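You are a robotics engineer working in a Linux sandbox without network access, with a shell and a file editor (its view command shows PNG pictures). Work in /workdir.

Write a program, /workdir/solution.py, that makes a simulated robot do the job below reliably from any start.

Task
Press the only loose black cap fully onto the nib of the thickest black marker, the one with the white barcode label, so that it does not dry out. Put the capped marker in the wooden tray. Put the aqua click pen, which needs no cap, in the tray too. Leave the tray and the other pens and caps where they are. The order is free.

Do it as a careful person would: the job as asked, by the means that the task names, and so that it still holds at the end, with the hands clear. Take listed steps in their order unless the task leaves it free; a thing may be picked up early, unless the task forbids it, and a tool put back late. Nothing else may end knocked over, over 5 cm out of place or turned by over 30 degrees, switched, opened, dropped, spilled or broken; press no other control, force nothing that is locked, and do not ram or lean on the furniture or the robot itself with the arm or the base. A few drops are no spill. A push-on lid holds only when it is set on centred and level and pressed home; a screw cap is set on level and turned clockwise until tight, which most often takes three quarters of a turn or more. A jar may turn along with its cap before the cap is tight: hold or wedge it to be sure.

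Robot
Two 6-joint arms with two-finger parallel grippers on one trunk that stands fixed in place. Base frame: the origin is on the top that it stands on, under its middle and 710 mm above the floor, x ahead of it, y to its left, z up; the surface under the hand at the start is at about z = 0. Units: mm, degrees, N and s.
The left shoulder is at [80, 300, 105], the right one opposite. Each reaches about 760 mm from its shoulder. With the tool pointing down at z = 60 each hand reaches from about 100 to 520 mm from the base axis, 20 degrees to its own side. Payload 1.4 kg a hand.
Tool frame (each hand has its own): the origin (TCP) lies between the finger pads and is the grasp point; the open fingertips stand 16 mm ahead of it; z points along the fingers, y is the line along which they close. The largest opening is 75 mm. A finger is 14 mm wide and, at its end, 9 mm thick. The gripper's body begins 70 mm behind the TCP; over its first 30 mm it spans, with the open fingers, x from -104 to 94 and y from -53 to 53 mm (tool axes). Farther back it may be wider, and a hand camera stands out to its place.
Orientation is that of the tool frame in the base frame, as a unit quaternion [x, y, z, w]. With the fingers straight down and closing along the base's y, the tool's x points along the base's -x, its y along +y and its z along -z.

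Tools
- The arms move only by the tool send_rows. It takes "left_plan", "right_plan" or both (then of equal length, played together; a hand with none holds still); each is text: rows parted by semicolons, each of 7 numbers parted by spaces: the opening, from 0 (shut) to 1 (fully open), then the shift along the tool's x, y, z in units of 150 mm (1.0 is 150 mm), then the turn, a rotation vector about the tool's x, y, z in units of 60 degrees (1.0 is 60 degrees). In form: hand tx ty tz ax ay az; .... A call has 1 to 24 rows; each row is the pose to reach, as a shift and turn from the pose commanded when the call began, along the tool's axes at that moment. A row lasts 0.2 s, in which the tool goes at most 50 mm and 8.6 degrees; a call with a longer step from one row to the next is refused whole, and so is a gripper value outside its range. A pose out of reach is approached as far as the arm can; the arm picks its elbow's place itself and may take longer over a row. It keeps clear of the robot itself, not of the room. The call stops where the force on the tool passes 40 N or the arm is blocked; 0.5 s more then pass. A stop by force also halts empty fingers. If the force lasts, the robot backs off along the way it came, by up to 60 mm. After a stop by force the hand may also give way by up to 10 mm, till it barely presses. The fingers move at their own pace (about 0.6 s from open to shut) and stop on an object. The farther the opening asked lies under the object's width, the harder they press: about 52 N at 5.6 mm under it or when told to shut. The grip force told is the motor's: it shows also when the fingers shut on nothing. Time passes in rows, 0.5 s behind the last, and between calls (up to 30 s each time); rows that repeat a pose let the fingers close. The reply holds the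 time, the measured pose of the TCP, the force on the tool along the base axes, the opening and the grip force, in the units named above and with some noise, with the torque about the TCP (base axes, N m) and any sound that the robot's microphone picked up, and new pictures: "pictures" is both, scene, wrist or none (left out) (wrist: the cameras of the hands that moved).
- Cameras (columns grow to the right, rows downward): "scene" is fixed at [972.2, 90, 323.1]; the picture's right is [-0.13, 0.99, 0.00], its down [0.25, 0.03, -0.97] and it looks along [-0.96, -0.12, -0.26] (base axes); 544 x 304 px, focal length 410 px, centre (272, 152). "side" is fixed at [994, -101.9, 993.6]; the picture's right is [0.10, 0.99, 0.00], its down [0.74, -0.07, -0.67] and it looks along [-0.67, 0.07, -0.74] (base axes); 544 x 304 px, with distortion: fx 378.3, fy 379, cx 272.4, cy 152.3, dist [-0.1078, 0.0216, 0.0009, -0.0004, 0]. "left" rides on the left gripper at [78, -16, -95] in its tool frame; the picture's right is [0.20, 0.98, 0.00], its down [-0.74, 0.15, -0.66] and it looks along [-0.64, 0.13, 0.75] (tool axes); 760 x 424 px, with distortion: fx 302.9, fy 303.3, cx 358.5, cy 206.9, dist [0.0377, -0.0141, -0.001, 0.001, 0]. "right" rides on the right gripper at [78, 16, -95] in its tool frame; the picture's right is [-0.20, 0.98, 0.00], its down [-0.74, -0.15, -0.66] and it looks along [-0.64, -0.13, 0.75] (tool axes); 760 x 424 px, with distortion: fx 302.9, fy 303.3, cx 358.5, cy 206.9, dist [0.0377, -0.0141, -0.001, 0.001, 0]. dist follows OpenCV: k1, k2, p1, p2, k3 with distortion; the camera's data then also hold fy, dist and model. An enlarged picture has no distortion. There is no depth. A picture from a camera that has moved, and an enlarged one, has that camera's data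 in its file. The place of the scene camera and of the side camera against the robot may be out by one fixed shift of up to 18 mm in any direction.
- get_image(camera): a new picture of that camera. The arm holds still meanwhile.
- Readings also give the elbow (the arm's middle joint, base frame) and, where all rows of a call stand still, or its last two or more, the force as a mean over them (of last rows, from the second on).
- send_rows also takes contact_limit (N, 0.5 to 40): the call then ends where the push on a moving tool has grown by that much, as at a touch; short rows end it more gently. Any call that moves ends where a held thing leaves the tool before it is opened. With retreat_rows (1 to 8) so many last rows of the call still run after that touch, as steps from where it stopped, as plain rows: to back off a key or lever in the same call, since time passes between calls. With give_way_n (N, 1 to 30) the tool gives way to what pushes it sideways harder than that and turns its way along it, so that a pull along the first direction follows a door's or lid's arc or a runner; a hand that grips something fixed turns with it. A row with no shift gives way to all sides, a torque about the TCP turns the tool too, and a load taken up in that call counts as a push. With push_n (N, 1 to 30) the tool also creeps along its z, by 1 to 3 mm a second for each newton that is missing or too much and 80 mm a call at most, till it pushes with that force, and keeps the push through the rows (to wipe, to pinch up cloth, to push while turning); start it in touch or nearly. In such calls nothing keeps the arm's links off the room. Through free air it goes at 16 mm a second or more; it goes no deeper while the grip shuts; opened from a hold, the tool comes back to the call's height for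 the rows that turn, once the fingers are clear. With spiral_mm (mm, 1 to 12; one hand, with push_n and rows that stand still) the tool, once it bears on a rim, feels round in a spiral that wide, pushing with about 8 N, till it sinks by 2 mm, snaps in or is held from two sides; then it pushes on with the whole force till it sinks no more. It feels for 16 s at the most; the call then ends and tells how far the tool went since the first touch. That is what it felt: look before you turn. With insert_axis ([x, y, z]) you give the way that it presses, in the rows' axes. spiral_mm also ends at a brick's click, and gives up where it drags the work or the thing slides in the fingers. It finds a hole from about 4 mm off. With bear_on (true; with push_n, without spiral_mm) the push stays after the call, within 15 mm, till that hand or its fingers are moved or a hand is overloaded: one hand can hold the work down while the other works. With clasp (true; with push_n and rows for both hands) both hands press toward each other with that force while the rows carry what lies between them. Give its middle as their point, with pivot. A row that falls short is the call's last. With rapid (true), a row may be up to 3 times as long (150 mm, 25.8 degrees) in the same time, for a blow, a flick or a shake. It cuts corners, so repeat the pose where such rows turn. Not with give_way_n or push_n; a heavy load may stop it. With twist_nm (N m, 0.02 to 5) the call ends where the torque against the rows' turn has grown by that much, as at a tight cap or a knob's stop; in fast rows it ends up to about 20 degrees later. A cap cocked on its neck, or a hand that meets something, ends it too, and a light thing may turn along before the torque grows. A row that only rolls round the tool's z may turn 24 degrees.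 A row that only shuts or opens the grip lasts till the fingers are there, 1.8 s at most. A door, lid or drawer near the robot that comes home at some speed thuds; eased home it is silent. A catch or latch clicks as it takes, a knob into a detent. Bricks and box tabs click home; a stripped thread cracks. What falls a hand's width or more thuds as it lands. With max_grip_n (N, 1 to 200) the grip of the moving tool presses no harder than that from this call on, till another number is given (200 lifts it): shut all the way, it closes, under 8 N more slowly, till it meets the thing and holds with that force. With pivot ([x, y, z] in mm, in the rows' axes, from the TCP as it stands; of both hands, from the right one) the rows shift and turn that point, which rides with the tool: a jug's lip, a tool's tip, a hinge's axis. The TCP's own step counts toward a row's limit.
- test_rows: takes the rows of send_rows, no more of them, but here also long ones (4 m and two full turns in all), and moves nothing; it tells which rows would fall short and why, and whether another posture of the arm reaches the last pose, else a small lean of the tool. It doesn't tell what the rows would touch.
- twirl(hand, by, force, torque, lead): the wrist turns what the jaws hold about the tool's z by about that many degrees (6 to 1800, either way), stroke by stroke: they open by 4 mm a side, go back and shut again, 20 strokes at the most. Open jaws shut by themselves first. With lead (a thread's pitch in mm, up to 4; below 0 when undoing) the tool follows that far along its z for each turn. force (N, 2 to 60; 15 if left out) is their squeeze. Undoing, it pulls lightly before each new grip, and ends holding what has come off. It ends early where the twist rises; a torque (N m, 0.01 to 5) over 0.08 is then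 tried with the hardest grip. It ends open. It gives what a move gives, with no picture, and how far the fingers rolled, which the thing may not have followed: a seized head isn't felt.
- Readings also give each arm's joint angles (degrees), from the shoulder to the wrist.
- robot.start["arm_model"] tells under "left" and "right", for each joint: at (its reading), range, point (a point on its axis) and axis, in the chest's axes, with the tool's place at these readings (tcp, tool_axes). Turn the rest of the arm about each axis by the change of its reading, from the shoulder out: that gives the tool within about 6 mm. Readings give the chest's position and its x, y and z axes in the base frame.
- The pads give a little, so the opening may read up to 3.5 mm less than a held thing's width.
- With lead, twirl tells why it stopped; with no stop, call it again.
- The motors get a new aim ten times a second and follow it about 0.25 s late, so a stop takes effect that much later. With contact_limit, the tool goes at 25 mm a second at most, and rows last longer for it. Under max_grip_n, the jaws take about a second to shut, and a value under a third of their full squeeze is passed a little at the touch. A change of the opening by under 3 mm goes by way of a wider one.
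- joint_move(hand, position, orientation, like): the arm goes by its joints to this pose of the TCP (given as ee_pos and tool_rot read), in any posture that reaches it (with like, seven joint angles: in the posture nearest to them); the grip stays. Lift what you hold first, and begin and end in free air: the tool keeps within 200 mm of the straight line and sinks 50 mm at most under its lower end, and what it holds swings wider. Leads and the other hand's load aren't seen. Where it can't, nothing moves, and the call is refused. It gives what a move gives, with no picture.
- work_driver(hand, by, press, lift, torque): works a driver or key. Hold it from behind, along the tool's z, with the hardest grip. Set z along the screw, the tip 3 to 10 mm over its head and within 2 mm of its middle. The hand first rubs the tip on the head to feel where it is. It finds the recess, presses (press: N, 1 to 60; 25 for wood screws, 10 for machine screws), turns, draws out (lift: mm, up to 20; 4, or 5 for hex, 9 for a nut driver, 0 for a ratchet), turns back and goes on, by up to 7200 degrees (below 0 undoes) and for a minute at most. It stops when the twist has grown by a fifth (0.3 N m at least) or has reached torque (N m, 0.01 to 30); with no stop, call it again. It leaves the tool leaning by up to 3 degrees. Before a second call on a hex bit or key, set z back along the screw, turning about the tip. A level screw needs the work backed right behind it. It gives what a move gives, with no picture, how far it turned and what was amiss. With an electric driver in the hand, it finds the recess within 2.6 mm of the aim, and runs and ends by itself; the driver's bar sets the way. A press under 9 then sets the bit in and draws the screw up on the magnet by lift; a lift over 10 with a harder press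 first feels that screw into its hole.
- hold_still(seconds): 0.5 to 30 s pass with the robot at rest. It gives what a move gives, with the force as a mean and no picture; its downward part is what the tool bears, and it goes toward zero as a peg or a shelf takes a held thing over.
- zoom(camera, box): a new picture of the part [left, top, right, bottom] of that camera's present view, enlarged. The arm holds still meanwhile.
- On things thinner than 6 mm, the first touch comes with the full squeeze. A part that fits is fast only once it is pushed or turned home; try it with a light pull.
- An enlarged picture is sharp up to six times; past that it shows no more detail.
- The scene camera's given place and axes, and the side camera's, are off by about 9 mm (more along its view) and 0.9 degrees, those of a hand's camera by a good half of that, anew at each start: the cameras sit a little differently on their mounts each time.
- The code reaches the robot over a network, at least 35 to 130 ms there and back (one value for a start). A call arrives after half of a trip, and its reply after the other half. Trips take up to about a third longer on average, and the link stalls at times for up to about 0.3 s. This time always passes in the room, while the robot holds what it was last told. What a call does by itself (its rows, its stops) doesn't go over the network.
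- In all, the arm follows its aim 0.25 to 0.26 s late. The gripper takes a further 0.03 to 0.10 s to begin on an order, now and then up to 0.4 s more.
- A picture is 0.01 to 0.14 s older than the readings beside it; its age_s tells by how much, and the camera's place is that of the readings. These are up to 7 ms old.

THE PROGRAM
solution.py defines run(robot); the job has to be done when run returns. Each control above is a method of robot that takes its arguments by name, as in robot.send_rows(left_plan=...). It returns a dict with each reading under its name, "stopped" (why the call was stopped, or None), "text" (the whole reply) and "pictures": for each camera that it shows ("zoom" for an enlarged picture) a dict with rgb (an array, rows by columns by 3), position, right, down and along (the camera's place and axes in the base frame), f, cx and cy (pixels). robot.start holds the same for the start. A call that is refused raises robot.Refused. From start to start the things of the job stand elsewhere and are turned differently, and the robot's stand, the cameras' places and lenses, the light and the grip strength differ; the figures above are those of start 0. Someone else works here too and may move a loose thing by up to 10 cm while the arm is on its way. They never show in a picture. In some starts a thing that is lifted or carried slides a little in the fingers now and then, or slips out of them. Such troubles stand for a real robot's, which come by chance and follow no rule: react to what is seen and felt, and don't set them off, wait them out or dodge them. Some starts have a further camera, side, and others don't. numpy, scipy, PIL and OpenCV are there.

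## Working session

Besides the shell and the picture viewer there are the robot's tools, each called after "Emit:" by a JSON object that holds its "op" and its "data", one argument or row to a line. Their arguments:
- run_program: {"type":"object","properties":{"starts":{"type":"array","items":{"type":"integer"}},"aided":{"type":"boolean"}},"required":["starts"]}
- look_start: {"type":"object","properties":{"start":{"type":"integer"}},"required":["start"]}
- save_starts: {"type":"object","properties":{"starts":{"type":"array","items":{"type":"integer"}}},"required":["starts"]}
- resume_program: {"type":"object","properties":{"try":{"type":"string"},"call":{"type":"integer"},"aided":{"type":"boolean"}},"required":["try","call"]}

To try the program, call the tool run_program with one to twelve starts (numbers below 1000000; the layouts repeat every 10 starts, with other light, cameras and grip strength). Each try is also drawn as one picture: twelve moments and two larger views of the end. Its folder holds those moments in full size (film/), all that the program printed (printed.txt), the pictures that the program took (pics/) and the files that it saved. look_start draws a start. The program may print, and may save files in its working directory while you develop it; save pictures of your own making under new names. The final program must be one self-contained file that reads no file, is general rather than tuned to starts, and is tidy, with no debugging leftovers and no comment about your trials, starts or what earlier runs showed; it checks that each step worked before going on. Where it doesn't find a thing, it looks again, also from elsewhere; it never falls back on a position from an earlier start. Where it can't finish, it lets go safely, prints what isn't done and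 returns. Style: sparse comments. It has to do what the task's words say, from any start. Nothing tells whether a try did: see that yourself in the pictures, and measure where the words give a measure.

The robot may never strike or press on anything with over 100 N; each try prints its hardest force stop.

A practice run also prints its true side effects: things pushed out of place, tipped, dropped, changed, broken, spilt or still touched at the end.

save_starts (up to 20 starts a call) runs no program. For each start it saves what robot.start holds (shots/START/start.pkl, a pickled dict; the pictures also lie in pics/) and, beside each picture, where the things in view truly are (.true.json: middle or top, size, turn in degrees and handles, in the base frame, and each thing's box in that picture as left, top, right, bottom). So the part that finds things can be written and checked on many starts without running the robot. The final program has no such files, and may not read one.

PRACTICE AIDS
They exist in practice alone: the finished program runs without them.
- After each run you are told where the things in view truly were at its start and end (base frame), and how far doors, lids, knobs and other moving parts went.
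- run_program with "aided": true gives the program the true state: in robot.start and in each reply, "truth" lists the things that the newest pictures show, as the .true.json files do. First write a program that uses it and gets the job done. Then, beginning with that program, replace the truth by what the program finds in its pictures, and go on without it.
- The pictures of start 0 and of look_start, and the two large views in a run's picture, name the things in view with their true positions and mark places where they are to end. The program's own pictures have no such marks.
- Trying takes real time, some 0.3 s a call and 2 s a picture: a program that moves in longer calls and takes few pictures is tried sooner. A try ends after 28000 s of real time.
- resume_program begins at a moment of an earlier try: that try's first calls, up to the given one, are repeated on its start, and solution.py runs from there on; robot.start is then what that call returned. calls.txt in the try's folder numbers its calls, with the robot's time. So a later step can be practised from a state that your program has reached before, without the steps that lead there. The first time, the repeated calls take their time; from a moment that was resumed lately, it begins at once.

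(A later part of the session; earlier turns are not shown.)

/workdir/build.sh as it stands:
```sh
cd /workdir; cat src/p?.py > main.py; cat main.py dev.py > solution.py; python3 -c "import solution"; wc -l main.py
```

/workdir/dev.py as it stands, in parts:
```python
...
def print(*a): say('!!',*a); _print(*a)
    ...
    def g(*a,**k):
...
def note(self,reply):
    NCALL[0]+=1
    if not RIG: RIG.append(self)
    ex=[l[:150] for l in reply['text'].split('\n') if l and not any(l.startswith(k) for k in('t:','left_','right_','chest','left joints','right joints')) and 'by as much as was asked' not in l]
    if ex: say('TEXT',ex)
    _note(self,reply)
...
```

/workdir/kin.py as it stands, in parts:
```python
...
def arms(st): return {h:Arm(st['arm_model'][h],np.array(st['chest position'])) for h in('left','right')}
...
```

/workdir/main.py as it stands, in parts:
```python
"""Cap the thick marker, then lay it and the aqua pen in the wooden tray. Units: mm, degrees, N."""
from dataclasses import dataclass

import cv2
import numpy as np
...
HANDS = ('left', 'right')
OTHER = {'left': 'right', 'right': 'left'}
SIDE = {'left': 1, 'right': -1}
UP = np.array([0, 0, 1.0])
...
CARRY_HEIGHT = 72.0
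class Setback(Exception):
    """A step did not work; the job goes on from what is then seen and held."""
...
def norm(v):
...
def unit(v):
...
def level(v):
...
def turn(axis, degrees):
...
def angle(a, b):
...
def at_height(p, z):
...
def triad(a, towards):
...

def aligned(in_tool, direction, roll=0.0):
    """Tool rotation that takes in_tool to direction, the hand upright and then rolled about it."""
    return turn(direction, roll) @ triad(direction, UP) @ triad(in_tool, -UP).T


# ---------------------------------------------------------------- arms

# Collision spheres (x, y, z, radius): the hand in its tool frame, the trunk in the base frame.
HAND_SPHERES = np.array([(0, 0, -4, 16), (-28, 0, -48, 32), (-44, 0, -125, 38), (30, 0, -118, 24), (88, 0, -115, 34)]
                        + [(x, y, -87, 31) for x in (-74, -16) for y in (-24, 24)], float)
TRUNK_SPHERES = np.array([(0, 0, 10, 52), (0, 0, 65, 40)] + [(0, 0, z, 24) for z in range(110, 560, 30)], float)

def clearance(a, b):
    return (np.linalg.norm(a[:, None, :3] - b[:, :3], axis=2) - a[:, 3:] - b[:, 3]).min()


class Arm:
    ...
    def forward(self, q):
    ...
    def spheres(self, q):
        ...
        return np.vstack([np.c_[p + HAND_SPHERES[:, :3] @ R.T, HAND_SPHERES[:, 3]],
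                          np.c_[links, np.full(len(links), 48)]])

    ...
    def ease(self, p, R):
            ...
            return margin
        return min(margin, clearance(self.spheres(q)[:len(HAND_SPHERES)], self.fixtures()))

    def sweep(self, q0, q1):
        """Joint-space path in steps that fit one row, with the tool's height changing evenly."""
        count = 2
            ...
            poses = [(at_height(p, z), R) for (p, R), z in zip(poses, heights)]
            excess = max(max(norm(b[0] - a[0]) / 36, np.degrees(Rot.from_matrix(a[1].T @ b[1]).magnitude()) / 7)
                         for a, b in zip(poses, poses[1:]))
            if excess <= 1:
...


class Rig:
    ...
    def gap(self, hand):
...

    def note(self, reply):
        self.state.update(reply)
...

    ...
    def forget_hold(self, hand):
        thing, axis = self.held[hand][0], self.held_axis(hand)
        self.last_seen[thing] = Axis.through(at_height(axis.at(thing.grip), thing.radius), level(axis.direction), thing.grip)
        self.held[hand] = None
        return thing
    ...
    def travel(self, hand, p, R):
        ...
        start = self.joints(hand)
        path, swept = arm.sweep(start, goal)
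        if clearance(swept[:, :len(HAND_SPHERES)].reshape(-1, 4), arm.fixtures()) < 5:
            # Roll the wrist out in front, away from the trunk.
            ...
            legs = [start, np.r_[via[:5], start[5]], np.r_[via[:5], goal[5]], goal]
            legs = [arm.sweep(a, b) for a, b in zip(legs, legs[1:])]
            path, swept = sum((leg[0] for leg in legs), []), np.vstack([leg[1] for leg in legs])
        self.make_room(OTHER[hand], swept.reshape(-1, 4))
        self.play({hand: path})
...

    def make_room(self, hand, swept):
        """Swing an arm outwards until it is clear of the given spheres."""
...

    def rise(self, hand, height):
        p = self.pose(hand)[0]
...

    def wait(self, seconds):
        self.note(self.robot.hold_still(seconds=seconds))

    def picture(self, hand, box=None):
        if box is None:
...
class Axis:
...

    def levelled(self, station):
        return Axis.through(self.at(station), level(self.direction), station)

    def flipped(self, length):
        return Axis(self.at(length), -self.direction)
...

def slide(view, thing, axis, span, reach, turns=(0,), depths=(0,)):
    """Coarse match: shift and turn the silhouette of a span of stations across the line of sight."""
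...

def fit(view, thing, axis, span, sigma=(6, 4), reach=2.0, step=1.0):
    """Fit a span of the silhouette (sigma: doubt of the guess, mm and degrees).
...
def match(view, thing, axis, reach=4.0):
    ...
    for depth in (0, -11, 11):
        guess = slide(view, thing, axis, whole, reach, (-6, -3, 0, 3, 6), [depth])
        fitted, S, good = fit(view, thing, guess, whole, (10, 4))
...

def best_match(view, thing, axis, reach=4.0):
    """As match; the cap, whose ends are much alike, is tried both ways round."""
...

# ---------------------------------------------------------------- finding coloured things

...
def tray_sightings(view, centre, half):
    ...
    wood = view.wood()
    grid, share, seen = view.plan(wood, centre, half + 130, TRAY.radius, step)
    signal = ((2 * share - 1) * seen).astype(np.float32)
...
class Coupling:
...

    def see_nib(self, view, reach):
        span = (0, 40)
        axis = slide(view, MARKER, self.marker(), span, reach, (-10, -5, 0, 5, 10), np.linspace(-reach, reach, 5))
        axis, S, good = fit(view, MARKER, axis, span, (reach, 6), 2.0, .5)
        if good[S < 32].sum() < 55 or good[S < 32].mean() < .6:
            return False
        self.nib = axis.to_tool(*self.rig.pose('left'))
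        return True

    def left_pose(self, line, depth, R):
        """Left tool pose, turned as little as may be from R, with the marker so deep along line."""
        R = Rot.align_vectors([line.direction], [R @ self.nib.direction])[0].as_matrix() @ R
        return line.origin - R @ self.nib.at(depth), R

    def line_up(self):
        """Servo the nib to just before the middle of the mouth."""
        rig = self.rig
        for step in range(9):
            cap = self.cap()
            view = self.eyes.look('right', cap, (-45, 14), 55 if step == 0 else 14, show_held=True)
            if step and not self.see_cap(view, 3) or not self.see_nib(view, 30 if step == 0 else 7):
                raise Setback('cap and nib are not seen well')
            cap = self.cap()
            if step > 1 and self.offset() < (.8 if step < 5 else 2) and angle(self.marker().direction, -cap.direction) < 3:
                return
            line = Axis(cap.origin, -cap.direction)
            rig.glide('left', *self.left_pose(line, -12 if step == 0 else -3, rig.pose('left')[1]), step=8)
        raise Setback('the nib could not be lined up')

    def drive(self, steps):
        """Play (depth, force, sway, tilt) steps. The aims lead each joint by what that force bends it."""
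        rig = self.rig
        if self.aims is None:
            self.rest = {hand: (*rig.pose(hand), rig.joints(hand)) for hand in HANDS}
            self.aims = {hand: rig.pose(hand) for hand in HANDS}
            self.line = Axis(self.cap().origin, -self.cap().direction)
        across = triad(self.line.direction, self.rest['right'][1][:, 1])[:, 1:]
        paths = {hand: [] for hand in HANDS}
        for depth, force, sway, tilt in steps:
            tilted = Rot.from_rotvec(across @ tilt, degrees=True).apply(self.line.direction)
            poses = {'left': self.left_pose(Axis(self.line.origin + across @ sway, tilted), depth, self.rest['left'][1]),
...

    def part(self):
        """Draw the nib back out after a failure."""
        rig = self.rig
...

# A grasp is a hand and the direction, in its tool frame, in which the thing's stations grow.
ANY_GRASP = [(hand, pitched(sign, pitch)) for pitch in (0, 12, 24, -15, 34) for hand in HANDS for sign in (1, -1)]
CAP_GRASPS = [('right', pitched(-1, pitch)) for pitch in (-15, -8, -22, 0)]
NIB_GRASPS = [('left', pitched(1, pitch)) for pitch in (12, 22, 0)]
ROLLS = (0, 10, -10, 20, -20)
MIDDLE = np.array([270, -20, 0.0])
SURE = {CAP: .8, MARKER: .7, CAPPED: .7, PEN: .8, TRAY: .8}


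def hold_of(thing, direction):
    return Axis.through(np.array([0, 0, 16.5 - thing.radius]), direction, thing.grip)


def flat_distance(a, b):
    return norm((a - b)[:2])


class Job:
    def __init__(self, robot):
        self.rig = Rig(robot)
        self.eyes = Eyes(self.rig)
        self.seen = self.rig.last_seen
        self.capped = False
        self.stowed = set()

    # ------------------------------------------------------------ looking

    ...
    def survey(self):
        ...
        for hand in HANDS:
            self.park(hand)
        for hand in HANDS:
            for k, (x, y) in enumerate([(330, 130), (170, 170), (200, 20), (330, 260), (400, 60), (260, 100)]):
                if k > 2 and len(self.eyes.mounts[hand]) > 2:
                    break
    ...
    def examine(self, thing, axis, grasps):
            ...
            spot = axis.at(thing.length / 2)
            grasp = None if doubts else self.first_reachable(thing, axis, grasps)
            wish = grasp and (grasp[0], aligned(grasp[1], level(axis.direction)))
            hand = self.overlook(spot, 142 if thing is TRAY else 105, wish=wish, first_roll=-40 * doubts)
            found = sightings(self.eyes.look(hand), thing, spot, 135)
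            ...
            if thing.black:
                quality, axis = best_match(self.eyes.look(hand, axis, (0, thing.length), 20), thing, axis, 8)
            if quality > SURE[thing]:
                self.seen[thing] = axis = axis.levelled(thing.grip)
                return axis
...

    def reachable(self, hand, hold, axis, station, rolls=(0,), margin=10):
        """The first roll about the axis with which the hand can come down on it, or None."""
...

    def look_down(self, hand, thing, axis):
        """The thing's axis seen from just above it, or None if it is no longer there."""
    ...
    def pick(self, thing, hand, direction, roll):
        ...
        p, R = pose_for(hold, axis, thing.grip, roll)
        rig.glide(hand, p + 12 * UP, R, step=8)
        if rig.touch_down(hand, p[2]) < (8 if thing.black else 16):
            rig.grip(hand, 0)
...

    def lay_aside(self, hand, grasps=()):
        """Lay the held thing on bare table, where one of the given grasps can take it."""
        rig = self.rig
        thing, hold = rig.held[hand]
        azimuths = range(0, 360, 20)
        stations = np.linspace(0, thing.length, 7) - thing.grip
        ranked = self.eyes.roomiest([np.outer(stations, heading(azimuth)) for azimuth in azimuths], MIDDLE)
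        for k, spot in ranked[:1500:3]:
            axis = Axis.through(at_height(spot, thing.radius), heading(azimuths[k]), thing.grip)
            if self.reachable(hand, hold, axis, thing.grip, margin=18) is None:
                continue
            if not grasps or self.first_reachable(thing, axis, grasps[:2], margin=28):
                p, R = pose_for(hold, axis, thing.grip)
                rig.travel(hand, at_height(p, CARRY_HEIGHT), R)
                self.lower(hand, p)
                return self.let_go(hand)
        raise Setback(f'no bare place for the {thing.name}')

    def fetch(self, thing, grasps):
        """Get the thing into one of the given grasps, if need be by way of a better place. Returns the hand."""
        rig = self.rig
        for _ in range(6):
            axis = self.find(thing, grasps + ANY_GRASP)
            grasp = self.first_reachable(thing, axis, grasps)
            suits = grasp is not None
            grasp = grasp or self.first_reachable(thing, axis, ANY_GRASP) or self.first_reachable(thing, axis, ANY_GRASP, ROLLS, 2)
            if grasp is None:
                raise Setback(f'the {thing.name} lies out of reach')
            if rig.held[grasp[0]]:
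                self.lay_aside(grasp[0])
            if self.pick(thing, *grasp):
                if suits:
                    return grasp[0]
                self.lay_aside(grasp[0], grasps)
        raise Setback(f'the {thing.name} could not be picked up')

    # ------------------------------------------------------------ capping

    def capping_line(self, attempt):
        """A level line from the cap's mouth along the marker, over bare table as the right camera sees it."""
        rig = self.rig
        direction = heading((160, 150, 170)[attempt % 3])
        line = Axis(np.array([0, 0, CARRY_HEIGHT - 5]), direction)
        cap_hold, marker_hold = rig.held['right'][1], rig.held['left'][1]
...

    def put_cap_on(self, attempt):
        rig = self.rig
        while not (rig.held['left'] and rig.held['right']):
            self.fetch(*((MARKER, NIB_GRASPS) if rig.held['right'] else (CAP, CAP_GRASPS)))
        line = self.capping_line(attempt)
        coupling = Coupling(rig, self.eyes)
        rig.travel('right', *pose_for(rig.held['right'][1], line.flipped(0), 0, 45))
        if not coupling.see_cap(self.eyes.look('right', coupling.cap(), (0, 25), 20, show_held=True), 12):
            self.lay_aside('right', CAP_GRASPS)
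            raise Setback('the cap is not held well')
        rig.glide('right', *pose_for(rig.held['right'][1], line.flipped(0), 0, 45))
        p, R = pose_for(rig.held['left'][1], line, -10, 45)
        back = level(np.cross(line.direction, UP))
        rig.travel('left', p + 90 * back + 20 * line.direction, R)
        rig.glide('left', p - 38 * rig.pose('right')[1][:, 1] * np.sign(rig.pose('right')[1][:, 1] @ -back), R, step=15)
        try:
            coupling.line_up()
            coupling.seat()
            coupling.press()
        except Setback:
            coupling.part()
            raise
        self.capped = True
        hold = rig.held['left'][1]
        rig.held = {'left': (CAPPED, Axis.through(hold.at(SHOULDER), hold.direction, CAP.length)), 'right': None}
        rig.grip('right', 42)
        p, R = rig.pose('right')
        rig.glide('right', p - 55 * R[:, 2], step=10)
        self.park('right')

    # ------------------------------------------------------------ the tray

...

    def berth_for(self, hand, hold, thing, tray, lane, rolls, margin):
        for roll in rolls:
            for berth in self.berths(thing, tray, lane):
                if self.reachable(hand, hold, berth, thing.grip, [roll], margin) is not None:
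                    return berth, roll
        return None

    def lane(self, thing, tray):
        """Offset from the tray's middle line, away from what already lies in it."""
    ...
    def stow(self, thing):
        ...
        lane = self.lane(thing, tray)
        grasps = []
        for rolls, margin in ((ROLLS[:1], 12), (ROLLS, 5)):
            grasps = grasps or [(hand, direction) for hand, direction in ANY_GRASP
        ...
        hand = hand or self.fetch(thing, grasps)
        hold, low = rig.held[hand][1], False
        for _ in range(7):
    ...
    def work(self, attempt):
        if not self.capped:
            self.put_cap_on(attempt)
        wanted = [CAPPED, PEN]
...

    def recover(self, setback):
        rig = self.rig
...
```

View /workdir/v/m.png

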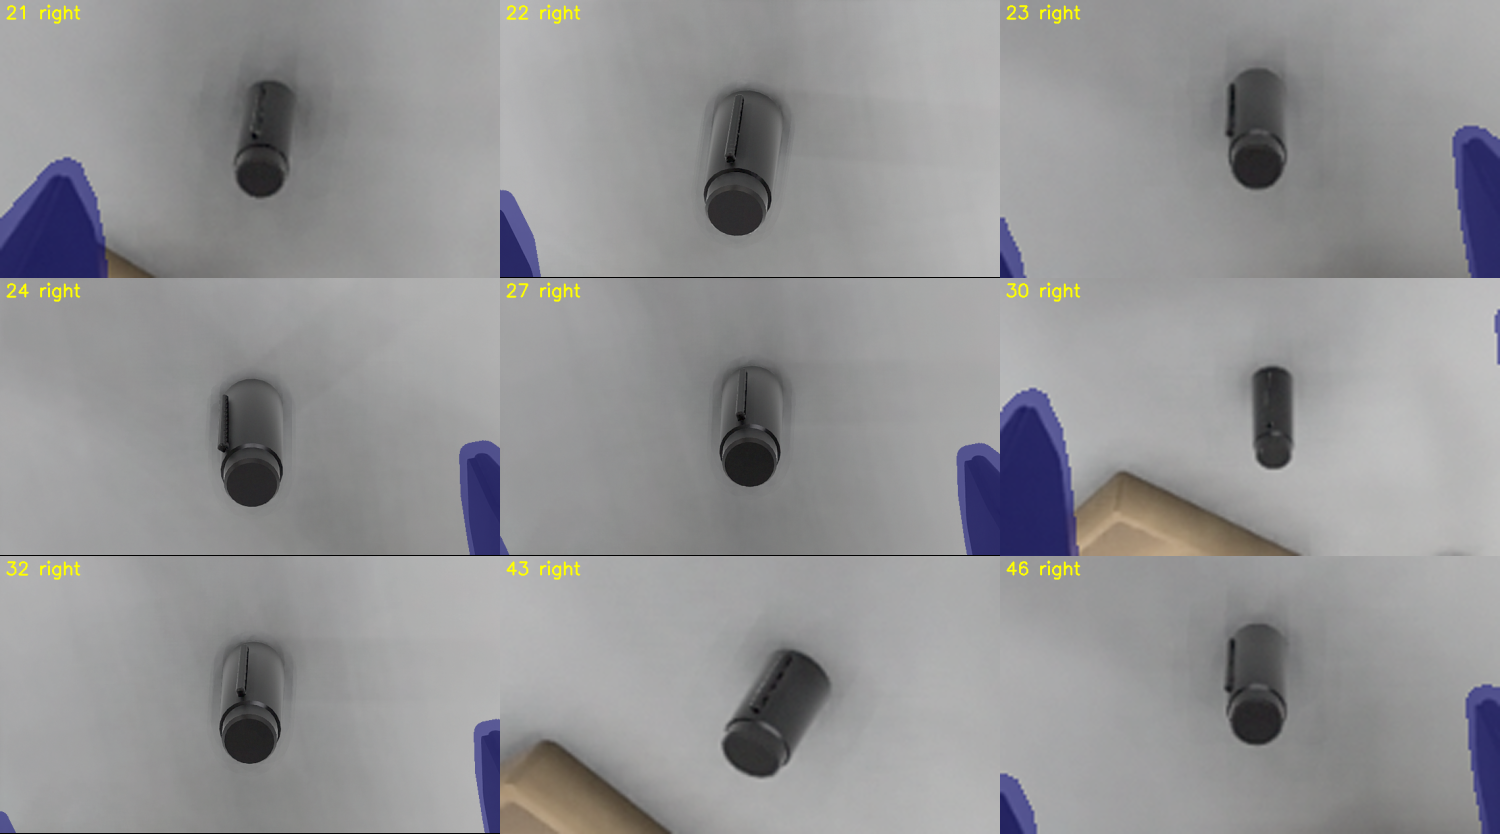

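```bash
cd /workdir; cp solution.py /tmp/sol_bak.py; cat src/p1.py > solution.py; cat >> solution.py <<'E'

import pickle,re
def run(robot):
    rig=Rig(robot); rng=np.random.default_rng(1); out=[]
    arm=rig.arms['left']
    rig.glide('right',np.array([250,-420,140.]))
    rig.travel('left',np.array([230,130,90.]),aligned(pitched(1,0),heading(135)))
    p0,R0=rig.pose('left'); n=0
    while n<260:
        p=np.array([rng.uniform(50,230),rng.uniform(-120,330),rng.choice([16,50,72])]); az=rng.uniform(0,360); pitch=rng.choice([-15,0,12,24]); roll=rng.choice([0,0,20,-20])
        R=aligned(pitched(1,pitch),heading(az),roll); q,m=arm.solve(p,R)
        if m<2: continue
        S=arm.spheres(q); H=S[:len(HAND_SPHERES)]
        c=min(clearance(H,arm.fixtures()),clearance(H,S[len(H):len(H)+5]))
        if not -25<c<50: continue
        path,_=arm.sweep(rig.joints('left'),q); path=[path[int(i)] for i in np.linspace(0,len(path)-1,min(len(path),5))]
        rows=[(1,*(R0.T@(pp-p0)/150),*(Rot.from_matrix(R0.T@RR).as_rotvec(degrees=True)/60)) for pp,RR in path]
        try: t=robot.test_rows(left_plan='; '.join(' '.join('%.5f'%v for v in r) for r in rows))['text']
        except robot.Refused as e: t='REF '+str(e)
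        out.append((p,R,q,len(rows),t)); n+=1
    pickle.dump((out,robot.start['arm_model']),open('tr.pkl','wb'))
E
```

```text
(no output)
```

Emit:
{"op": "run_program", "data": {
  "starts": [0],
  "aided": true
}}

```text
start 0: the program ran to its end; ended at 30 s after 263 calls; force stops 0; side effects: none; picture: runs/013_start0/film.png
truly, at the start (base frame, mm): thick black marker middle [180.0, 169.0, 8.0], turned -180.0 degrees; wooden pen tray middle [220.0, -214.0, 12.0], turned 99.0 degrees; aqua click pen middle [460.0, 64.0, 5.0], turned -160.0 degrees; black brush pen middle [373.0, 284.0, 5.0], turned -98.0 degrees; black double marker middle [367.0, 272.0, 5.0], turned -99.0 degrees; pen holder middle [477.0, 376.0, 51.0], turned -83.0 degrees; peach gel pen middle [346.0, 265.0, 5.0], turned -99.0 degrees; black sign pen middle [357.0, 239.0, 5.0], turned -99.0 degrees; grey twin-tip pen middle [337.0, 256.0, 4.0], turned -100.0 degrees; olive gel pen middle [333.0, 329.0, 4.0], turned -94.0 degrees; long double marker cap middle [302.0, 283.0, 6.0], turned 81.0 degrees; grey rollerball pen middle [334.0, 365.0, 5.0], turned -92.0 degrees; phone stand middle [452.0, -423.0, 37.0], turned -114.0 degrees; white gel pen cap middle [340.0, 156.0, 4.0], turned -90.0 degrees; charcoal pencil guard middle [369.0, 143.0, 4.0], turned -88.0 degrees; frosted gel pen middle [300.0, 181.0, 4.0], turned -97.0 degrees
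truly, at the end (base frame, mm): thick black marker middle [180.0, 169.0, 8.0], turned -180.0 degrees; wooden pen tray middle [220.0, -214.0, 12.0], turned 99.0 degrees; aqua click pen middle [460.0, 64.0, 5.0], turned -160.0 degrees; blue gel pen middle [290.0, 114.0, 9.0], turned -89.0 degrees; white gel pen middle [286.0, 156.0, 4.0], turned -90.0 degrees; red gel pen middle [293.0, 120.0, 4.0], turned -88.0 degrees; black gel pen middle [298.0, 92.0, 4.0], turned -90.0 degrees; black charcoal pencil middle [308.0, 141.0, 4.0], turned -88.0 degrees; grey twin marker middle [324.0, 126.0, 11.0], turned -88.0 degrees; frosted gel pen middle [300.0, 181.0, 4.0], turned -97.0 degrees; red twin marker middle [323.0, 132.0, 5.0], turned -88.0 degrees; dark sketching pencil middle [319.0, 109.0, 4.0], turned -90.0 degrees; black fine liner middle [321.0, 101.0, 4.0], turned -90.0 degrees; black twin marker middle [322.0, 82.0, 4.0], turned -90.0 degrees; white gel pen cap middle [340.0, 156.0, 4.0], turned -90.0 degrees; red gel pen cap middle [348.0, 122.0, 4.0], turned -88.0 degrees
```

```bash
cd /workdir; cat > t9.py <<'E'
from off import *
out,model=pickle.load(open('runs/013_start0/tr.pkl','rb'))
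arm=Arm(model['left'],np.array([0,0,105.])); print(arm.low,arm.high,arm.points)
seen=set()
D=[]
for p,R,q,n,t in out:
    k=re.sub(r'[-\d.]+','#',t)[:150]
    if k not in seen and len(seen)<4: seen.add(k); print(t[:330])
    bad=bool(re.search(r"row %d: the arm would meet the robot's body"%n,t))
    S=arm.spheres(q); H=S[:len(HAND_SPHERES)]
    D.append((bad,clearance(H,TRUNK_SPHERES),clearance(H,arm.fixtures()[-2:]),clearance(H,S[len(H):len(H)+5]),*p,q[2]))
D=np.array(D); print(len(D),D[:,0].sum())
for name,i in(('trunk',1),('base',2),('upper',3)):
    sel=D[np.argmin(D[:,1:4],1)==i-1]
    print(name,'bad',np.sort(sel[sel[:,0]==1,i]).round().astype(int)); print('   ok',np.sort(sel[sel[:,0]==0,i]).round().astype(int)[:30])
E
python3 t9.py
```

```text
[-148.  -88.    2.  -88.    2. -118.] [173. 118. 175.  88. 178. 118.] [[ 60.  300.   64.1]
 [ 80.  299.9 105. ]
 [191.5 299.4 344.3]
 [441.8 298.2 375.4]
 [481.5 298.  301.4]
 [442.  298.1 266.1]]
left hand would fall short: row 5 (row 5: the arm would meet the robot's body; short by 30.0 mm and 4.0 degrees; no clear posture reaches the last pose from here)
every row is in reach
left hand would fall short: row 4, 5 (row 4: the arm would meet the robot's body; short by 10.0 mm and 2.0 degrees; another posture of the arm reaches the last pose)
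left hand would fall short: row 4, 5 (row 4: the arm would meet the robot's body; short by 13.0 mm and 13.0 degrees; no clear posture reaches the last pose from here)
260 76.0
trunk bad [-23 -23 -21 -17 -16 -16 -15 -15 -14 -14 -13  -9  -6  -6  -4  -3  -2  -2  -1   0   2   2   3   4   5  11  18  19  20  21  24  25  25]
   ok [-24 -24 -17 -16 -15 -14 -12 -12 -10  -9  -8  -7  -5  -5  -3  -2   0   0   2   2   4   4   4   5   5   7   7   7   8  10]
base bad [-19]
   ok []
upper bad [-24 -24 -24 -23 -21 -21 -18 -18 -17 -17 -16 -16 -13  -7  -6  -4  -4  -2  -1   1   1   1   2   3   3   5   7   7   9  10  10  11  11  11  17  20  21  23  31  33  43  44]
   ok [-25 -24 -23 -22 -22 -21 -20 -20 -20 -19 -19 -14 -14 -13 -13 -13 -13 -10  -9  -8  -8  -3  -2   0   0   0   0   4   5   5]
```

```bash
cd /workdir; cat > t9.py <<'E'
from off import *
from scipy.optimize import minimize
out,model=pickle.load(open('runs/013_start0/tr.pkl','rb'))
arm=Arm(model['left'],np.array([0,0,105.]))
X=[]
for p,R,q,n,t in out:
    bad='no clear posture' in t or 'lean' in t
    if not bad and 'every row' not in t: 
        if re.search(r'short: row %d \('%n,t): bad=True
        else: continue
    X.append((bad,p,R,arm.forward(q)[2],t))
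print(len(X),sum(x[0] for x in X))
y=np.array([x[0] for x in X]); P=np.array([x[1] for x in X]); RR=np.array([x[2] for x in X]); J=np.array([x[3] for x in X])
H0=HAND_SPHERES.copy()
def clear(H,rt,rb,ru,rs):
    C=P[:,None]+np.einsum('nij,kj->nki',RR,H[:,:3])
    pole=np.linalg.norm(C[...,:2],axis=-1)-H[:,3]-rt
    foot=np.linalg.norm(C-[0,0,30],axis=-1)-H[:,3]-rb
    U=np.linspace(J[:,1],J[:,2],7)[:5].transpose(1,0,2)
    up=(np.linalg.norm(C[:,:,None]-U[:,None],axis=-1)).min(2)-H[:,3]-ru
    base=np.linalg.norm(C-[60,300,45],axis=-1)-H[:,3]-rs
    return np.stack([pole,foot,up,base],-1)
x0=np.r_[H0.ravel(),24,52,48,50]
def loss(x):
    c=clear(x[:-4].reshape(-1,4),*x[-4:]).min((1,2))
    return np.logaddexp(0,np.where(y,c,-c)/3).sum()+np.sum(((x-x0)/14)**2)
r=minimize(loss,x0,method='L-BFGS-B'); x=r.x
print(x[:-4].reshape(-1,4).round(),x[-4:].round())
C=clear(x[:-4].reshape(-1,4),*x[-4:]); c=C.min((1,2))
print('bad',np.sort(c[y]).round()[-12:],'ok',np.sort(c[~y]).round()[:12])
for i in np.where((y&(c>6))|(~y&(c<-6)))[0]: print(y[i],c[i].round(),np.unravel_index(C[i].argmin(),C[i].shape),P[i].round(),RR[i][:,0].round(1),X[i][4][28:130])
E
python3 t9.py
```

```text
257 91
[[  -5.    6.    4.   29.]
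 [ -28.    1.  -48.   32.]
 [ -44.   -0. -125.   38.]
 [  25.   -8. -118.   14.]
 [  81.  -15. -115.   15.]
 [ -65.  -30.  -83.   46.]
 [ -69.   26.  -77.   27.]
 [ -17.  -33.  -65.   41.]
 [ -25.   36.  -76.   29.]] [15. 56. 56. 50.]
bad [ 2.  3.  3.  3.  3.  3.  4.  5.  5.  7. 10. 25.] ok [-7. -5. -4. -4. -2. -1. -1. -1. -1. -0. -0. -0.]
True 25.0 (np.int64(8), np.int64(2)) [ 89. 150.  16.] [-0.9  0.3 -0.2] row 5 (row 5: the arm would meet the robot's body; short by 6.0 mm and 1.0 degrees; no clear posture r
False -7.0 (np.int64(0), np.int64(1)) [ 60. -31.  72.] [-0.9  0.3  0.2] 
True 10.0 (np.int64(7), np.int64(2)) [144. 220.  50.] [0.4 0.9 0.2] row 5 (row 5: the arm would meet the robot's body; short by 14.0 mm and 8.0 degrees; no clear posture 
True 7.0 (np.int64(6), np.int64(1)) [124.  55.  16.] [ 1.  -0.1  0. ] row 5 (row 5: the arm would meet the robot's body; short by 7.0 mm and 5.0 degrees; no clear posture r
```

```bash
cd /workdir; cat >> t9.py <<'E'
extra=[(np.array([125.2,187.3,70]),aligned(pitched(1,0),heading(90))),(np.array([125.2,169,16]),aligned(pitched(1,0),heading(90))),(np.array([178,255,53]),aligned(pitched(1,12),heading(90))),(np.array([178,238,16]),aligned(pitched(1,12),heading(90))),(np.array([178,187,53]),aligned(pitched(1,12),heading(90))),(np.array([157,-49,22]),None)]
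def sym(z):
    t,f,w,m,c,a,b=z[:28].reshape(7,4)*[[1,0,1,1]]*1+np.outer([0,0,0,0,0,1,1],[0,1,0,0])*z[:28].reshape(7,4)
    return np.array([t,f,w,m,c,a,a*[1,-1,1,1],b,b*[1,-1,1,1]])
z0=np.r_[H0[[0,1,2,3,4,6,8]].ravel(),24,52,48,50]
def loss2(z):
    c=clear(sym(z),*z[-4:]).min((1,2)); return np.logaddexp(0,np.where(y,c,-c)/3).sum()+np.sum(((z-z0)/10)**2)
z=minimize(loss2,z0,method='L-BFGS-B').x; print(sym(z).round(),z[-4:].round())
c=clear(sym(z),*z[-4:]).min((1,2)); print('bad',np.sort(c[y]).round()[-12:],'ok',np.sort(c[~y]).round()[:12])
P=np.array([e[0] for e in extra[:5]]); RR=np.array([e[1] for e in extra[:5]]); J=np.array([arm.forward(arm.solve(*e)[0])[2] for e in extra[:5]])
for H,r in((x[:-4].reshape(-1,4),x[-4:]),(sym(z),z[-4:])):
    C=clear(H,*r); print(C.min((1,2)),[np.unravel_index(k.argmin(),k.shape)[0] for k in C])
E
python3 t9.py | tail -14
```

```text
True 10.0 (np.int64(7), np.int64(2)) [144. 220.  50.] [0.4 0.9 0.2] row 5 (row 5: the arm would meet the robot's body; short by 14.0 mm and 8.0 degrees; no clear posture 
True 7.0 (np.int64(6), np.int64(1)) [124.  55.  16.] [ 1.  -0.1  0. ] row 5 (row 5: the arm would meet the robot's body; short by 7.0 mm and 5.0 degrees; no clear posture r
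[[  -5.    0.    8.   21.]
 [ -27.    0.  -49.   31.]
 [ -44.    0. -125.   38.]
 [  29.    0. -117.   22.]
 [  83.    0. -119.   20.]
 [ -68.   33.  -78.   33.]
 [ -68.  -33.  -78.   33.]
 [ -23.   36.  -68.   40.]
 [ -23.  -36.  -68.   40.]] [18. 58. 48. 50.]
bad [ 4.  4.  4.  5.  7.  9.  9. 12. 16. 21. 22. 23.] ok [-11.  -9.  -7.  -7.  -7.  -7.  -6.  -5.  -4.  -4.  -4.  -3.]
[ -1.4 -10.9 -17.6  -6.9  28.1] [np.int64(4), np.int64(4), np.int64(7), np.int64(7), np.int64(7)]
[14.1  4.2 -8.   1.7 39.8] [np.int64(4), np.int64(4), np.int64(8), np.int64(8), np.int64(8)]
```

```bash
cd /workdir; python3 - <<'E'
import re
def sub(f,a,b,cnt=1):
    s=open(f).read(); assert a in s,(f,a); open(f,'w').write(s.replace(a,b,cnt))
def between(f,a,b,new):
    s=open(f).read(); i=s.index(a); j=s.index(b,i) if b else len(s); open(f,'w').write(s[:i]+new+s[j:])
p1,p2,p3,p4=['src/p%d.py'%i for i in (1,2,3,4)]
# ---- p1
between(p1,'def aligned(','# ---------------------------------------------------------------- arms','''def aligned(in_tool, direction, roll=0.0):
    """Tool rotation that takes in_tool to direction, the hand upright and then rolled about it."""
    if abs(in_tool[2]) > .9:
        return turn(direction, roll) @ triad(direction, heading(180)) @ triad(in_tool, heading(0)).T
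    return turn(direction, roll) @ triad(direction, UP) @ triad(in_tool, -UP).T


''')
between(p1,'HAND_SPHERES =','\n\ndef clearance','''HAND_SPHERES = np.array([(-4, 0, 4, 19), (-27, 0, -49, 31), (-44, 0, -125, 38), (29, 0, -117, 22), (84, 0, -117, 27)]
                        + [(x, y, z, r) for x, z, r in ((-68, -80, 33), (-22, -72, 37)) for y in (-32, 32)], float)
TRUNK_SPHERES = np.array([(0, 0, 28, 58)] + [(0, 0, z, 20) for z in range(90, 560, 25)], float)
''')
sub(p1,'''        return min(margin, clearance(self.spheres(q)[:len(HAND_SPHERES)], self.fixtures()))
''','''        hand, links = np.split(self.spheres(q), [len(HAND_SPHERES)])
        return min(margin, clearance(hand, np.vstack([self.fixtures(), links[:5]])))
''')
sub(p1,'np.full(len(links), 48)','np.full(len(links), 51)')
sub(p1,'''    def sweep(self, q0, q1):
        """Joint-space path in steps that fit one row, with the tool's height changing evenly."""''','''    def sweep(self, q0, q1, pace):
        """Joint-space path, a row a step, with the tool's height changing evenly; and the spheres swept.""\"''')
sub(p1,'''max(max(norm(b[0] - a[0]) / 36, np.degrees(Rot.from_matrix(a[1].T @ b[1]).magnitude()) / 7)
                         for a, b in zip(poses, poses[1:]))''','''max(max(norm(b[0] - a[0]) / 36, np.degrees(Rot.from_matrix(a[1].T @ b[1]).magnitude()) / 6)
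                         for a, b in zip(poses, poses[1:])) / pace''')
sub(p1,'''    def note(self, reply):''','''    def pace(self, hand):
        return .6 if self.held[hand] else 1.0

    def note(self, reply):''')
sub(p1,'path, swept = arm.sweep(start, goal)','path, swept = arm.sweep(start, goal, self.pace(hand))')
sub(p1,'[arm.sweep(a, b) for','[arm.sweep(a, b, self.pace(hand)) for')
sub(p1,'self.make_room(OTHER[hand], swept.reshape(-1, 4))','self.make_room(OTHER[hand], swept.reshape(-1, 4), p)')
sub(p1,"arm.fixtures()) < 5:","arm.fixtures()) < 3:")
between(p1,'    def make_room(','    def rise(','''    def make_room(self, hand, swept, goal):
        """Swing an arm outwards until it is clear of the swept spheres and on its own side of the goal."""
        arm, start = self.arms[hand], self.joints(hand)
        for swing in range(0, 120, 8):
            joints = start + np.eye(6)[0] * swing * SIDE[hand] * arm.axes[0, 2]
            if clearance(arm.spheres(joints), swept) > 20 and SIDE[hand] * (arm.forward(joints)[0] - goal)[1] > 50:
                break
        if swing:
            self.play({hand: arm.sweep(start, joints, self.pace(hand))[0]})

''')
between(p1,'    def wait(','    def picture(','')
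sub(p1,'''        self.last_seen[thing] = Axis.through(at_height(axis.at(thing.grip), thing.radius), level(axis.direction), thing.grip)
''','''        self.last_seen[thing] = Axis.through(at_height(axis.at(thing.grip), thing.radius), axis.direction, thing.grip).settled(thing.grip)
''')
# ---- p2
between(p2,'    def levelled(','    def flipped(','''    def upright(self):
        return abs(self.direction[2]) > .9

    def settled(self, station):
        """Made exactly level, or exactly upright, about a station."""
        direction = UP * np.sign(self.direction[2]) if self.upright() else level(self.direction)
        return Axis.through(self.at(station), direction, station)

''')
between(p2,'def slide(','def fit(','''def slide(view, thing, axis, span, reach, turns, depth=0.0):
    """Coarse match: shift and turn the silhouette of a span of stations across the line of sight."""
    middle = np.mean(span)
    sight = unit(axis.at(middle) - view.position)
    centre = axis.at(middle) + depth * sight
    px = view.scale(centre)
    gradient = [g * view.valid for g in slopes(view.grey, max(.5 * px, .8))]
    best = -1, axis
    for degrees in turns:
        direction = turn(sight, degrees) @ axis.direction
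        _, S, uv, N = outline(view, thing, Axis.through(centre, direction, middle), 1.5)
        use = (S >= span[0]) & (S <= span[1])
        if use.sum() >= 10:
            shift, score = best_shift(gradient, uv[use], N[use], int(reach * px), max(1, int(.6 * px)))
            point = view.position + view.ray(view.project(centre) + shift) * norm(centre - view.position)
            if score > best[0]:
                best = score, Axis.through(point, direction, middle)
    return best[1]


''')
sub(p2,'(-6, -3, 0, 3, 6), [depth])','(-6, -3, 0, 3, 6), depth)')
between(p2,'def best_match(','# ---------------------------------------------------------------- finding coloured','''def best_match(view, thing, axis, reach=4.0, may_stand=False):
    """As match; the cap, whose ends are much alike, is tried both ways round, and perhaps standing."""
    guesses = [axis]
    if thing is CAP:
        if may_stand:
            sight = axis.at(thing.length / 2) - view.position
            other = level(sight) if axis.upright() else UP
            height = thing.radius if axis.upright() else thing.length / 2
            guesses.append(Axis.through(view.position + sight * (height - view.position[2]) / sight[2], other, thing.length / 2))
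        guesses += [guess.flipped(thing.length) for guess in guesses]
    quality, axis = max((match(view, thing, guess, reach) for guess in guesses), key=lambda m: m[0])
    at_rest = abs(axis.at(thing.length / 2)[2] - thing.radius) < 30 and (abs(axis.direction[2]) < .35 or axis.upright())
    return quality * at_rest, axis


''')
sub(p2,'grid, share, seen = view.plan(wood, centre, half + 130, TRAY.radius, step)','grid, share, seen = view.plan(wood, centre, half + 130, TRAY.radius, step, slant=2.4)')
# ---- p3
between(p3,'    def see_nib(','    def left_pose(','''    def see_nib(self, view, reach):
        """The nib's steps are much alike at other distances, so several distances are tried."""
        span, best = (0, 40), (.58, None)
        for depth in sorted(np.arange(-reach, reach + 1, 7), key=abs):
            guess = slide(view, MARKER, self.marker(), span, reach, (-10, -5, 0, 5, 10), depth)
            axis, S, good = fit(view, MARKER, guess, span, (10, 6), 2.0, .5)
            quality = good[S < 32].sum() / max(np.sum(S < 32), 90)
            if quality > best[0]:
                best = quality, axis
            if quality > .8:
                break
        if best[1]:
            self.nib = best[1].to_tool(*self.rig.pose('left'))
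        return best[1] is not None

''')
between(p3,'    def line_up(','    def drive(','''    def line_up(self):
        """Servo the nib, which waits beyond the cap as the camera looks, to just before the middle of the mouth."""
        rig = self.rig
        for step in range(9):
            cap = self.cap()
            view = self.eyes.look('right', cap, (-45, 14), 14 if step else 45, show_held=True)
            cap_seen = self.see_cap(view, 4)
            view.hide(np.vstack([circle(end, cap.direction, CAP.radius, 12) for end in self.cap().at(np.array([0, 30]))]), 1)
            if not (cap_seen and self.see_nib(view, 7 if step else 28)):
                raise Setback('cap and nib are not seen well')
            cap = self.cap()
            if step > 1 and self.offset() < (.8 if step < 5 else 2) and angle(self.marker().direction, -cap.direction) < 3:
                return
            if step == 0:
                self.draw_back(12)
            line = Axis(cap.origin, -cap.direction)
            rig.glide('left', *self.left_pose(line, -3 if step else -12, rig.pose('left')[1]), step=8)
        raise Setback('the nib could not be lined up')

    def draw_back(self, clear):
        """Move the marker back along itself until its tip is so far before the mouth."""
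        way = self.depth() + clear
        if way > 0:
            self.rig.glide('left', self.rig.pose('left')[0] + self.marker().direction * way, step=6)

''')
between(p3,'\n    def part(',None,'')
# ---- p4
s=open(p4).read().replace('.levelled(','.settled('); open(p4,'w').write(s)
between(p4,'# A grasp is a hand','class Job','''# A grasp is a hand and the direction, in its tool frame, in which the thing's stations grow.
EASY_GRASPS = [(hand, pitched(sign, pitch)) for pitch in (0, 12, -15) for hand in HANDS for sign in (1, -1)]
FAR_GRASPS = [(hand, pitched(sign, pitch)) for pitch in (24, 34) for hand in HANDS for sign in (1, -1)]
CAP_GRASPS = [('right', pitched(-1, pitch)) for pitch in (-15, -8, -22, 0)]
NIB_GRASPS = [('left', pitched(1, pitch)) for pitch in (12, 22, 0)]
ROLLS = (0, 10, -10, 20, -20, 30, -30)
MIDDLE = np.array([270, -20, 0.0])
SURE = {CAP: .8, MARKER: .7, CAPPED: .7, PEN: .8, TRAY: .8}


def hold_of(thing, direction):
    """Where a thing that rests on the table comes to lie in a hand whose fingertips touch the table."""
    height = thing.length / 2 if abs(direction[2]) > .9 else thing.radius
    return Axis.through(np.array([0, 0, 16.5 - height]), direction, thing.grip)


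def flat_distance(a, b):
    return norm((a - b)[:2])


''')
sub(p4,'''            grasp = None if doubts else self.first_reachable(thing, axis, grasps)
            wish = grasp and (grasp[0], aligned(grasp[1], level(axis.direction)))
''','''            grasp = None if doubts or thing is TRAY else next(self.ways_to_take(thing, axis, grasps), None)
            wish = grasp and (grasp[0], aligned(grasp[1], axis.settled(0).direction, grasp[2]))
''')
sub(p4,'best_match(self.eyes.look(hand, axis, (0, thing.length), 20), thing, axis, 8)','best_match(self.eyes.look(hand, axis, (0, thing.length), 20), thing, axis, 8, True)')
between(p4,'    def reachable(','    def look_down(','''    def reaches(self, hand, hold, axis, station, roll=0, margin=10):
        """Whether the hand can come down to bring a held axis onto the given one."""
        arm = self.rig.arms[hand]
        p, R = pose_for(hold, axis.settled(station), station, roll)
        return arm.ease(p, R) > margin and arm.ease(at_height(p, CARRY_HEIGHT), R) > margin / 3

    def ways_to_take(self, thing, axis, wanted):
        """Yields (hand, direction, roll): the wanted grasps first, then the easy ones of a free hand, and so on."""
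        spare = sorted(EASY_GRASPS + FAR_GRASPS, key=lambda grasp: bool(self.rig.held[grasp[0]]))
        tiers = [(wanted, [0], 10), (wanted, [0], 3), (spare, [0], 10), (spare, ROLLS, 2)]
        if axis.upright():
            tiers = [([(hand, -UP * np.sign(axis.direction[2])) for hand in HANDS], (0, 40, -40, 80, -80), 10)]
        for grasps, rolls, margin in tiers:
            for roll in rolls:
                for hand, direction in grasps:
                    if self.reaches(hand, hold_of(thing, direction), axis, thing.grip, roll, margin):
                        yield hand, direction, roll

''')
sub(p4,'''        rig.glide(hand, p + 12 * UP, R, step=8)
        if rig.touch_down(hand, p[2]) < (8 if thing.black else 16):''','''        rig.glide(hand, p + 12 * UP, R, step=8)
        if flat_distance(rig.pose(hand)[0], p) < 7 and rig.touch_down(hand, p[2]) < (8 if thing.black else 16):''')
between(p4,'    def lay_aside(','    # ------------------------------------------------------------ capping','''    def lay_aside(self, hand, grasps=()):
        """Lay the held thing on bare table, where one of the given grasps can take it."""
        rig = self.rig
        thing, hold = rig.held[hand]
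        if hold.upright():
            # Set down leaning, it settles on its side.
            hold = hold_of(thing, pitched(-np.sign(hold.direction[2]), 34))
            rig.held[hand] = thing, hold
        azimuths = range(0, 360, 20)
        stations = np.linspace(0, thing.length, 7) - thing.grip
        ranked = self.eyes.roomiest([np.outer(stations, heading(azimuth)) for azimuth in azimuths], rig.pose(hand)[0])
        for k, spot in ranked[:3000:3]:
            axis = Axis.through(at_height(spot, thing.radius), heading(azimuths[k]), thing.grip)
            if self.reaches(hand, hold, axis, thing.grip, margin=16) and (not grasps or any(
                    self.reaches(taker, hold_of(thing, direction), axis, thing.grip, margin=26) for taker, direction in grasps[:2])):
                p, R = pose_for(hold, axis, thing.grip)
                rig.travel(hand, at_height(p, CARRY_HEIGHT), R)
                self.lower(hand, p)
                return self.let_go(hand)
        raise Setback(f'no bare place for the {thing.name}')

    def fetch(self, thing, wanted):
        """Get the thing into one of the wanted grasps, if need be by way of a better place. Returns the hand."""
        rig, misses = self.rig, []
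        for _ in range(9):
            axis = self.find(thing, wanted)
            misses = [place for place in misses if flat_distance(place, axis.at(thing.grip)) < 30]
            ways = list(islice(self.ways_to_take(thing, axis, wanted), len(misses) + 1))
            if not ways:
                raise Setback(f'the {thing.name} lies out of reach')
            hand, direction, roll = ways[len(misses) % len(ways)]
            if rig.held[hand]:
                self.lay_aside(hand)
            if not self.pick(thing, hand, direction, roll):
                misses.append(axis.at(thing.grip))
            elif roll == 0 and any(hand == taker and np.allclose(direction, way) for taker, way in wanted):
                return hand
            else:
                self.lay_aside(hand, wanted)
        raise Setback(f'the {thing.name} could not be picked up')

''')
sub(p1,'from dataclasses import dataclass\n','from dataclasses import dataclass\nfrom itertools import islice\n')
sub(p4,'line = Axis(np.array([0, 0, CARRY_HEIGHT - 5]), direction)','line = Axis(np.array([0, 0, CARRY_HEIGHT]), direction)')
between(p4,'    def put_cap_on(','        self.capped = True','''    def put_cap_on(self, attempt):
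        rig = self.rig
        for _ in range(2):
            for hand, thing, grasps in (('left', MARKER, NIB_GRASPS), ('right', CAP, CAP_GRASPS)):
                if not rig.held[hand]:
                    self.fetch(thing, grasps)
        if not (rig.held['left'] and rig.held['right']):
            raise Setback('marker and cap could not both be picked up')
        line = self.capping_line(attempt)
        coupling = Coupling(rig, self.eyes)
        p, R = pose_for(rig.held['left'][1], line, 6, 45)
        aside = p + 80 * level(np.cross(line.direction, UP)) + 30 * line.direction
        rig.travel('left', aside, R)
        rig.travel('right', *pose_for(rig.held['right'][1], line.flipped(0), 0, 45))
        if not coupling.see_cap(self.eyes.look('right', coupling.cap(), (0, 25), 20, show_held=True), 12):
            self.lay_aside('right', CAP_GRASPS)
            raise Setback('the cap is not held well')
        rig.glide('right', *pose_for(rig.held['right'][1], line.flipped(0), 0, 45))
        try:
            rig.glide('left', p + 40 * np.cross(line.direction, rig.pose('right')[1][:, 1]), R, step=12)
            coupling.line_up()
            coupling.seat()
            coupling.press()
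        except Setback:
            coupling.draw_back(20)
            rig.glide('left', aside, R, step=12)
            self.failed_couplings += 1
            if self.failed_couplings % 2 == 0:
                self.empty_hands()
            raise
''')
sub(p4,"        self.capped = False\n        self.stowed = set()\n","        self.capped = False\n        self.failed_couplings = 0\n        self.stowed = set()\n")
between(p4,'    def berth_for(','    def lane(','''    def berth_for(self, hand, hold, thing, tray, lane, rolls, margin):
        for roll in rolls:
            for berth in self.berths(thing, tray, lane):
                if self.reaches(hand, hold, berth, thing.grip, roll, margin):
                    return berth, roll
        return None

''')
between(p4,'        grasps = []\n        for rolls','        hold, low =','''        for choice, rolls, margin in ((EASY_GRASPS, [0], 14), (EASY_GRASPS + FAR_GRASPS, [0], 8), (FAR_GRASPS, ROLLS, 4)):
            grasps = [(hand, direction) for hand, direction in choice
                      if self.berth_for(hand, hold_of(thing, direction), thing, tray, lane, rolls, margin)]
            if grasps:
                break
        else:
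            raise Setback('the tray is out of reach')
        hand = next((hand for hand in HANDS if rig.held[hand]), None)
        if hand and not self.berth_for(hand, rig.held[hand][1], thing, tray, lane, rolls, margin):
            self.lay_aside(hand, grasps)
            hand = None
        hand = hand or self.fetch(thing, grasps)
''')
between(p4,'    def recover(',None,'''    def empty_hands(self):
        for hand in HANDS:
            if self.rig.held[hand]:
                self.lay_aside(hand)

    def recover(self, setback):
        rig = self.rig
        for hand in HANDS:
            if not rig.held[hand] and rig.gap(hand) < 15:
                rig.grip(hand, 40)
            rig.rise(hand, CARRY_HEIGHT)
        if isinstance(setback, NotFound):
            self.empty_hands()
            if setback.thing is CAPPED:
                self.find(MARKER)
                self.capped = False

    def finish(self):
        """Put down what is still held and take the hands away."""
        for _ in range(4):
            try:
                self.empty_hands()
                for hand in HANDS:
                    self.park(hand)
                return
            except (Setback, self.rig.robot.Refused) as setback:
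                print('Setback:', setback)


def run(robot):
    job, setback = Job(robot), None
    for attempt in range(14):
        try:
            if setback:
                job.recover(setback)
            job.work(attempt)
            break
        except (Setback, robot.Refused) as error:
            setback = error
            print('Setback:', error)
    job.finish()
    undone = ['the marker is not capped'] * (not job.capped)
    undone += [f'the {thing.name} is not in the tray' for thing in (CAPPED, PEN) if thing not in job.stowed]
    print('Not done: ' + '; '.join(undone) if undone else 'Done: the capped marker and the aqua pen lie in the tray.')
''')
sub(p4,'''        if not self.capped:
            self.put_cap_on(attempt)''','''        if not self.surveyed:
            self.survey()
        if not self.capped:
            self.put_cap_on(attempt)''')
sub(p4,"        self.capped = False\n        self.failed","        self.surveyed = self.capped = False\n        self.failed")
sub(p4,"            self.park(hand)\n\n    def examine","            self.park(hand)\n        self.surveyed = True\n\n    def examine")
sub('dev.py',"    if not RIG: RIG.append(self)\n","    if not RIG: RIG.append(self)\n    if NCALL[0]>560: raise RuntimeError('call budget of the trial')\n")
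E
sh build.sh; grep -n "first_reachable\|\.reachable\|ANY_GRASP\|levelled\|\.part(" main.py
cat > t9.py <<'E'
from off import *
for r,ks in [('11',[25,27,29]),('14',[17,19]),('16',[26,28]),('17',[16,18])]:
    V=views('012_start'+r,ks)
    for k in ks:
        v=V[k-1]; c=Coupling(v.rig,v.eyes); g=c.marker(); t=time.time(); ok=c.see_nib(v,28)
        print(r,k,ok,v.rig.pose('right')[1].T@(c.marker().origin-g.origin),round(time.time()-t,1))
ks=[22,24,27,32,46]; V=views('012_start19',ks+[k-1 for k in ks]+[8])
for k in ks:
    f=sightings(V[k-2],CAP,np.array([246,-153,0.]),135); t=time.time()
    q,a=best_match(V[k-1],CAP,f[0][1],8,True); print(k,round(f[0][0],2),round(q,2),fa(a),round(time.time()-t,1))
print([(round(q,2),fa(a)) for q,a in [match(V[21],CAP,ax(246,-153,38,0,-89.9),8)]])
R=aligned(pitched(-1,-15),heading(-20),45); print(R[:,2],np.cross(heading(160),R[:,1]))
E
python3 t9.py
```

```text
1432 main.py
11 25 True [  8.4  -1.8 -14.2] 1.0
11 27 True [ 14.9   0.7 -13. ] 1.7
11 29 True [ 11.9  -0.8 -13.7] 1.5
14 17 True [  4.1  -4.  -14.6] 3.3
14 19 True [  0.1  -4.6 -11. ] 2.4
16 26 True [  9.1  -3.7 -14.6] 2.2
16 28 True [ 11.3  -2.9 -11.8] 2.2
17 16 True [  7.3   0.2 -16.8] 1.1
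17 18 True [  5.3  -2.3 -18.1] 0.5
22 0.69 0.56 Ax([ 241 -151    5] az-34 el89) 0.8
24 0.62 0.66 Ax([ 240 -150    6] az-17 el89) 0.8
27 0.62 0.39 Ax([ 242 -151    6] az-58 el88) 0.9
32 0.62 0.43 Ax([ 242 -151    6] az-52 el88) 0.8
46 0.57 0.95 Ax([ 241 -151    2] az21 el88) 0.5
[(np.float64(0.4), 'Ax([ 247 -148   31] az-161 el-85)')]
[-0.   0.7 -0.7] [ 0.2  0.7 -0.7]
```

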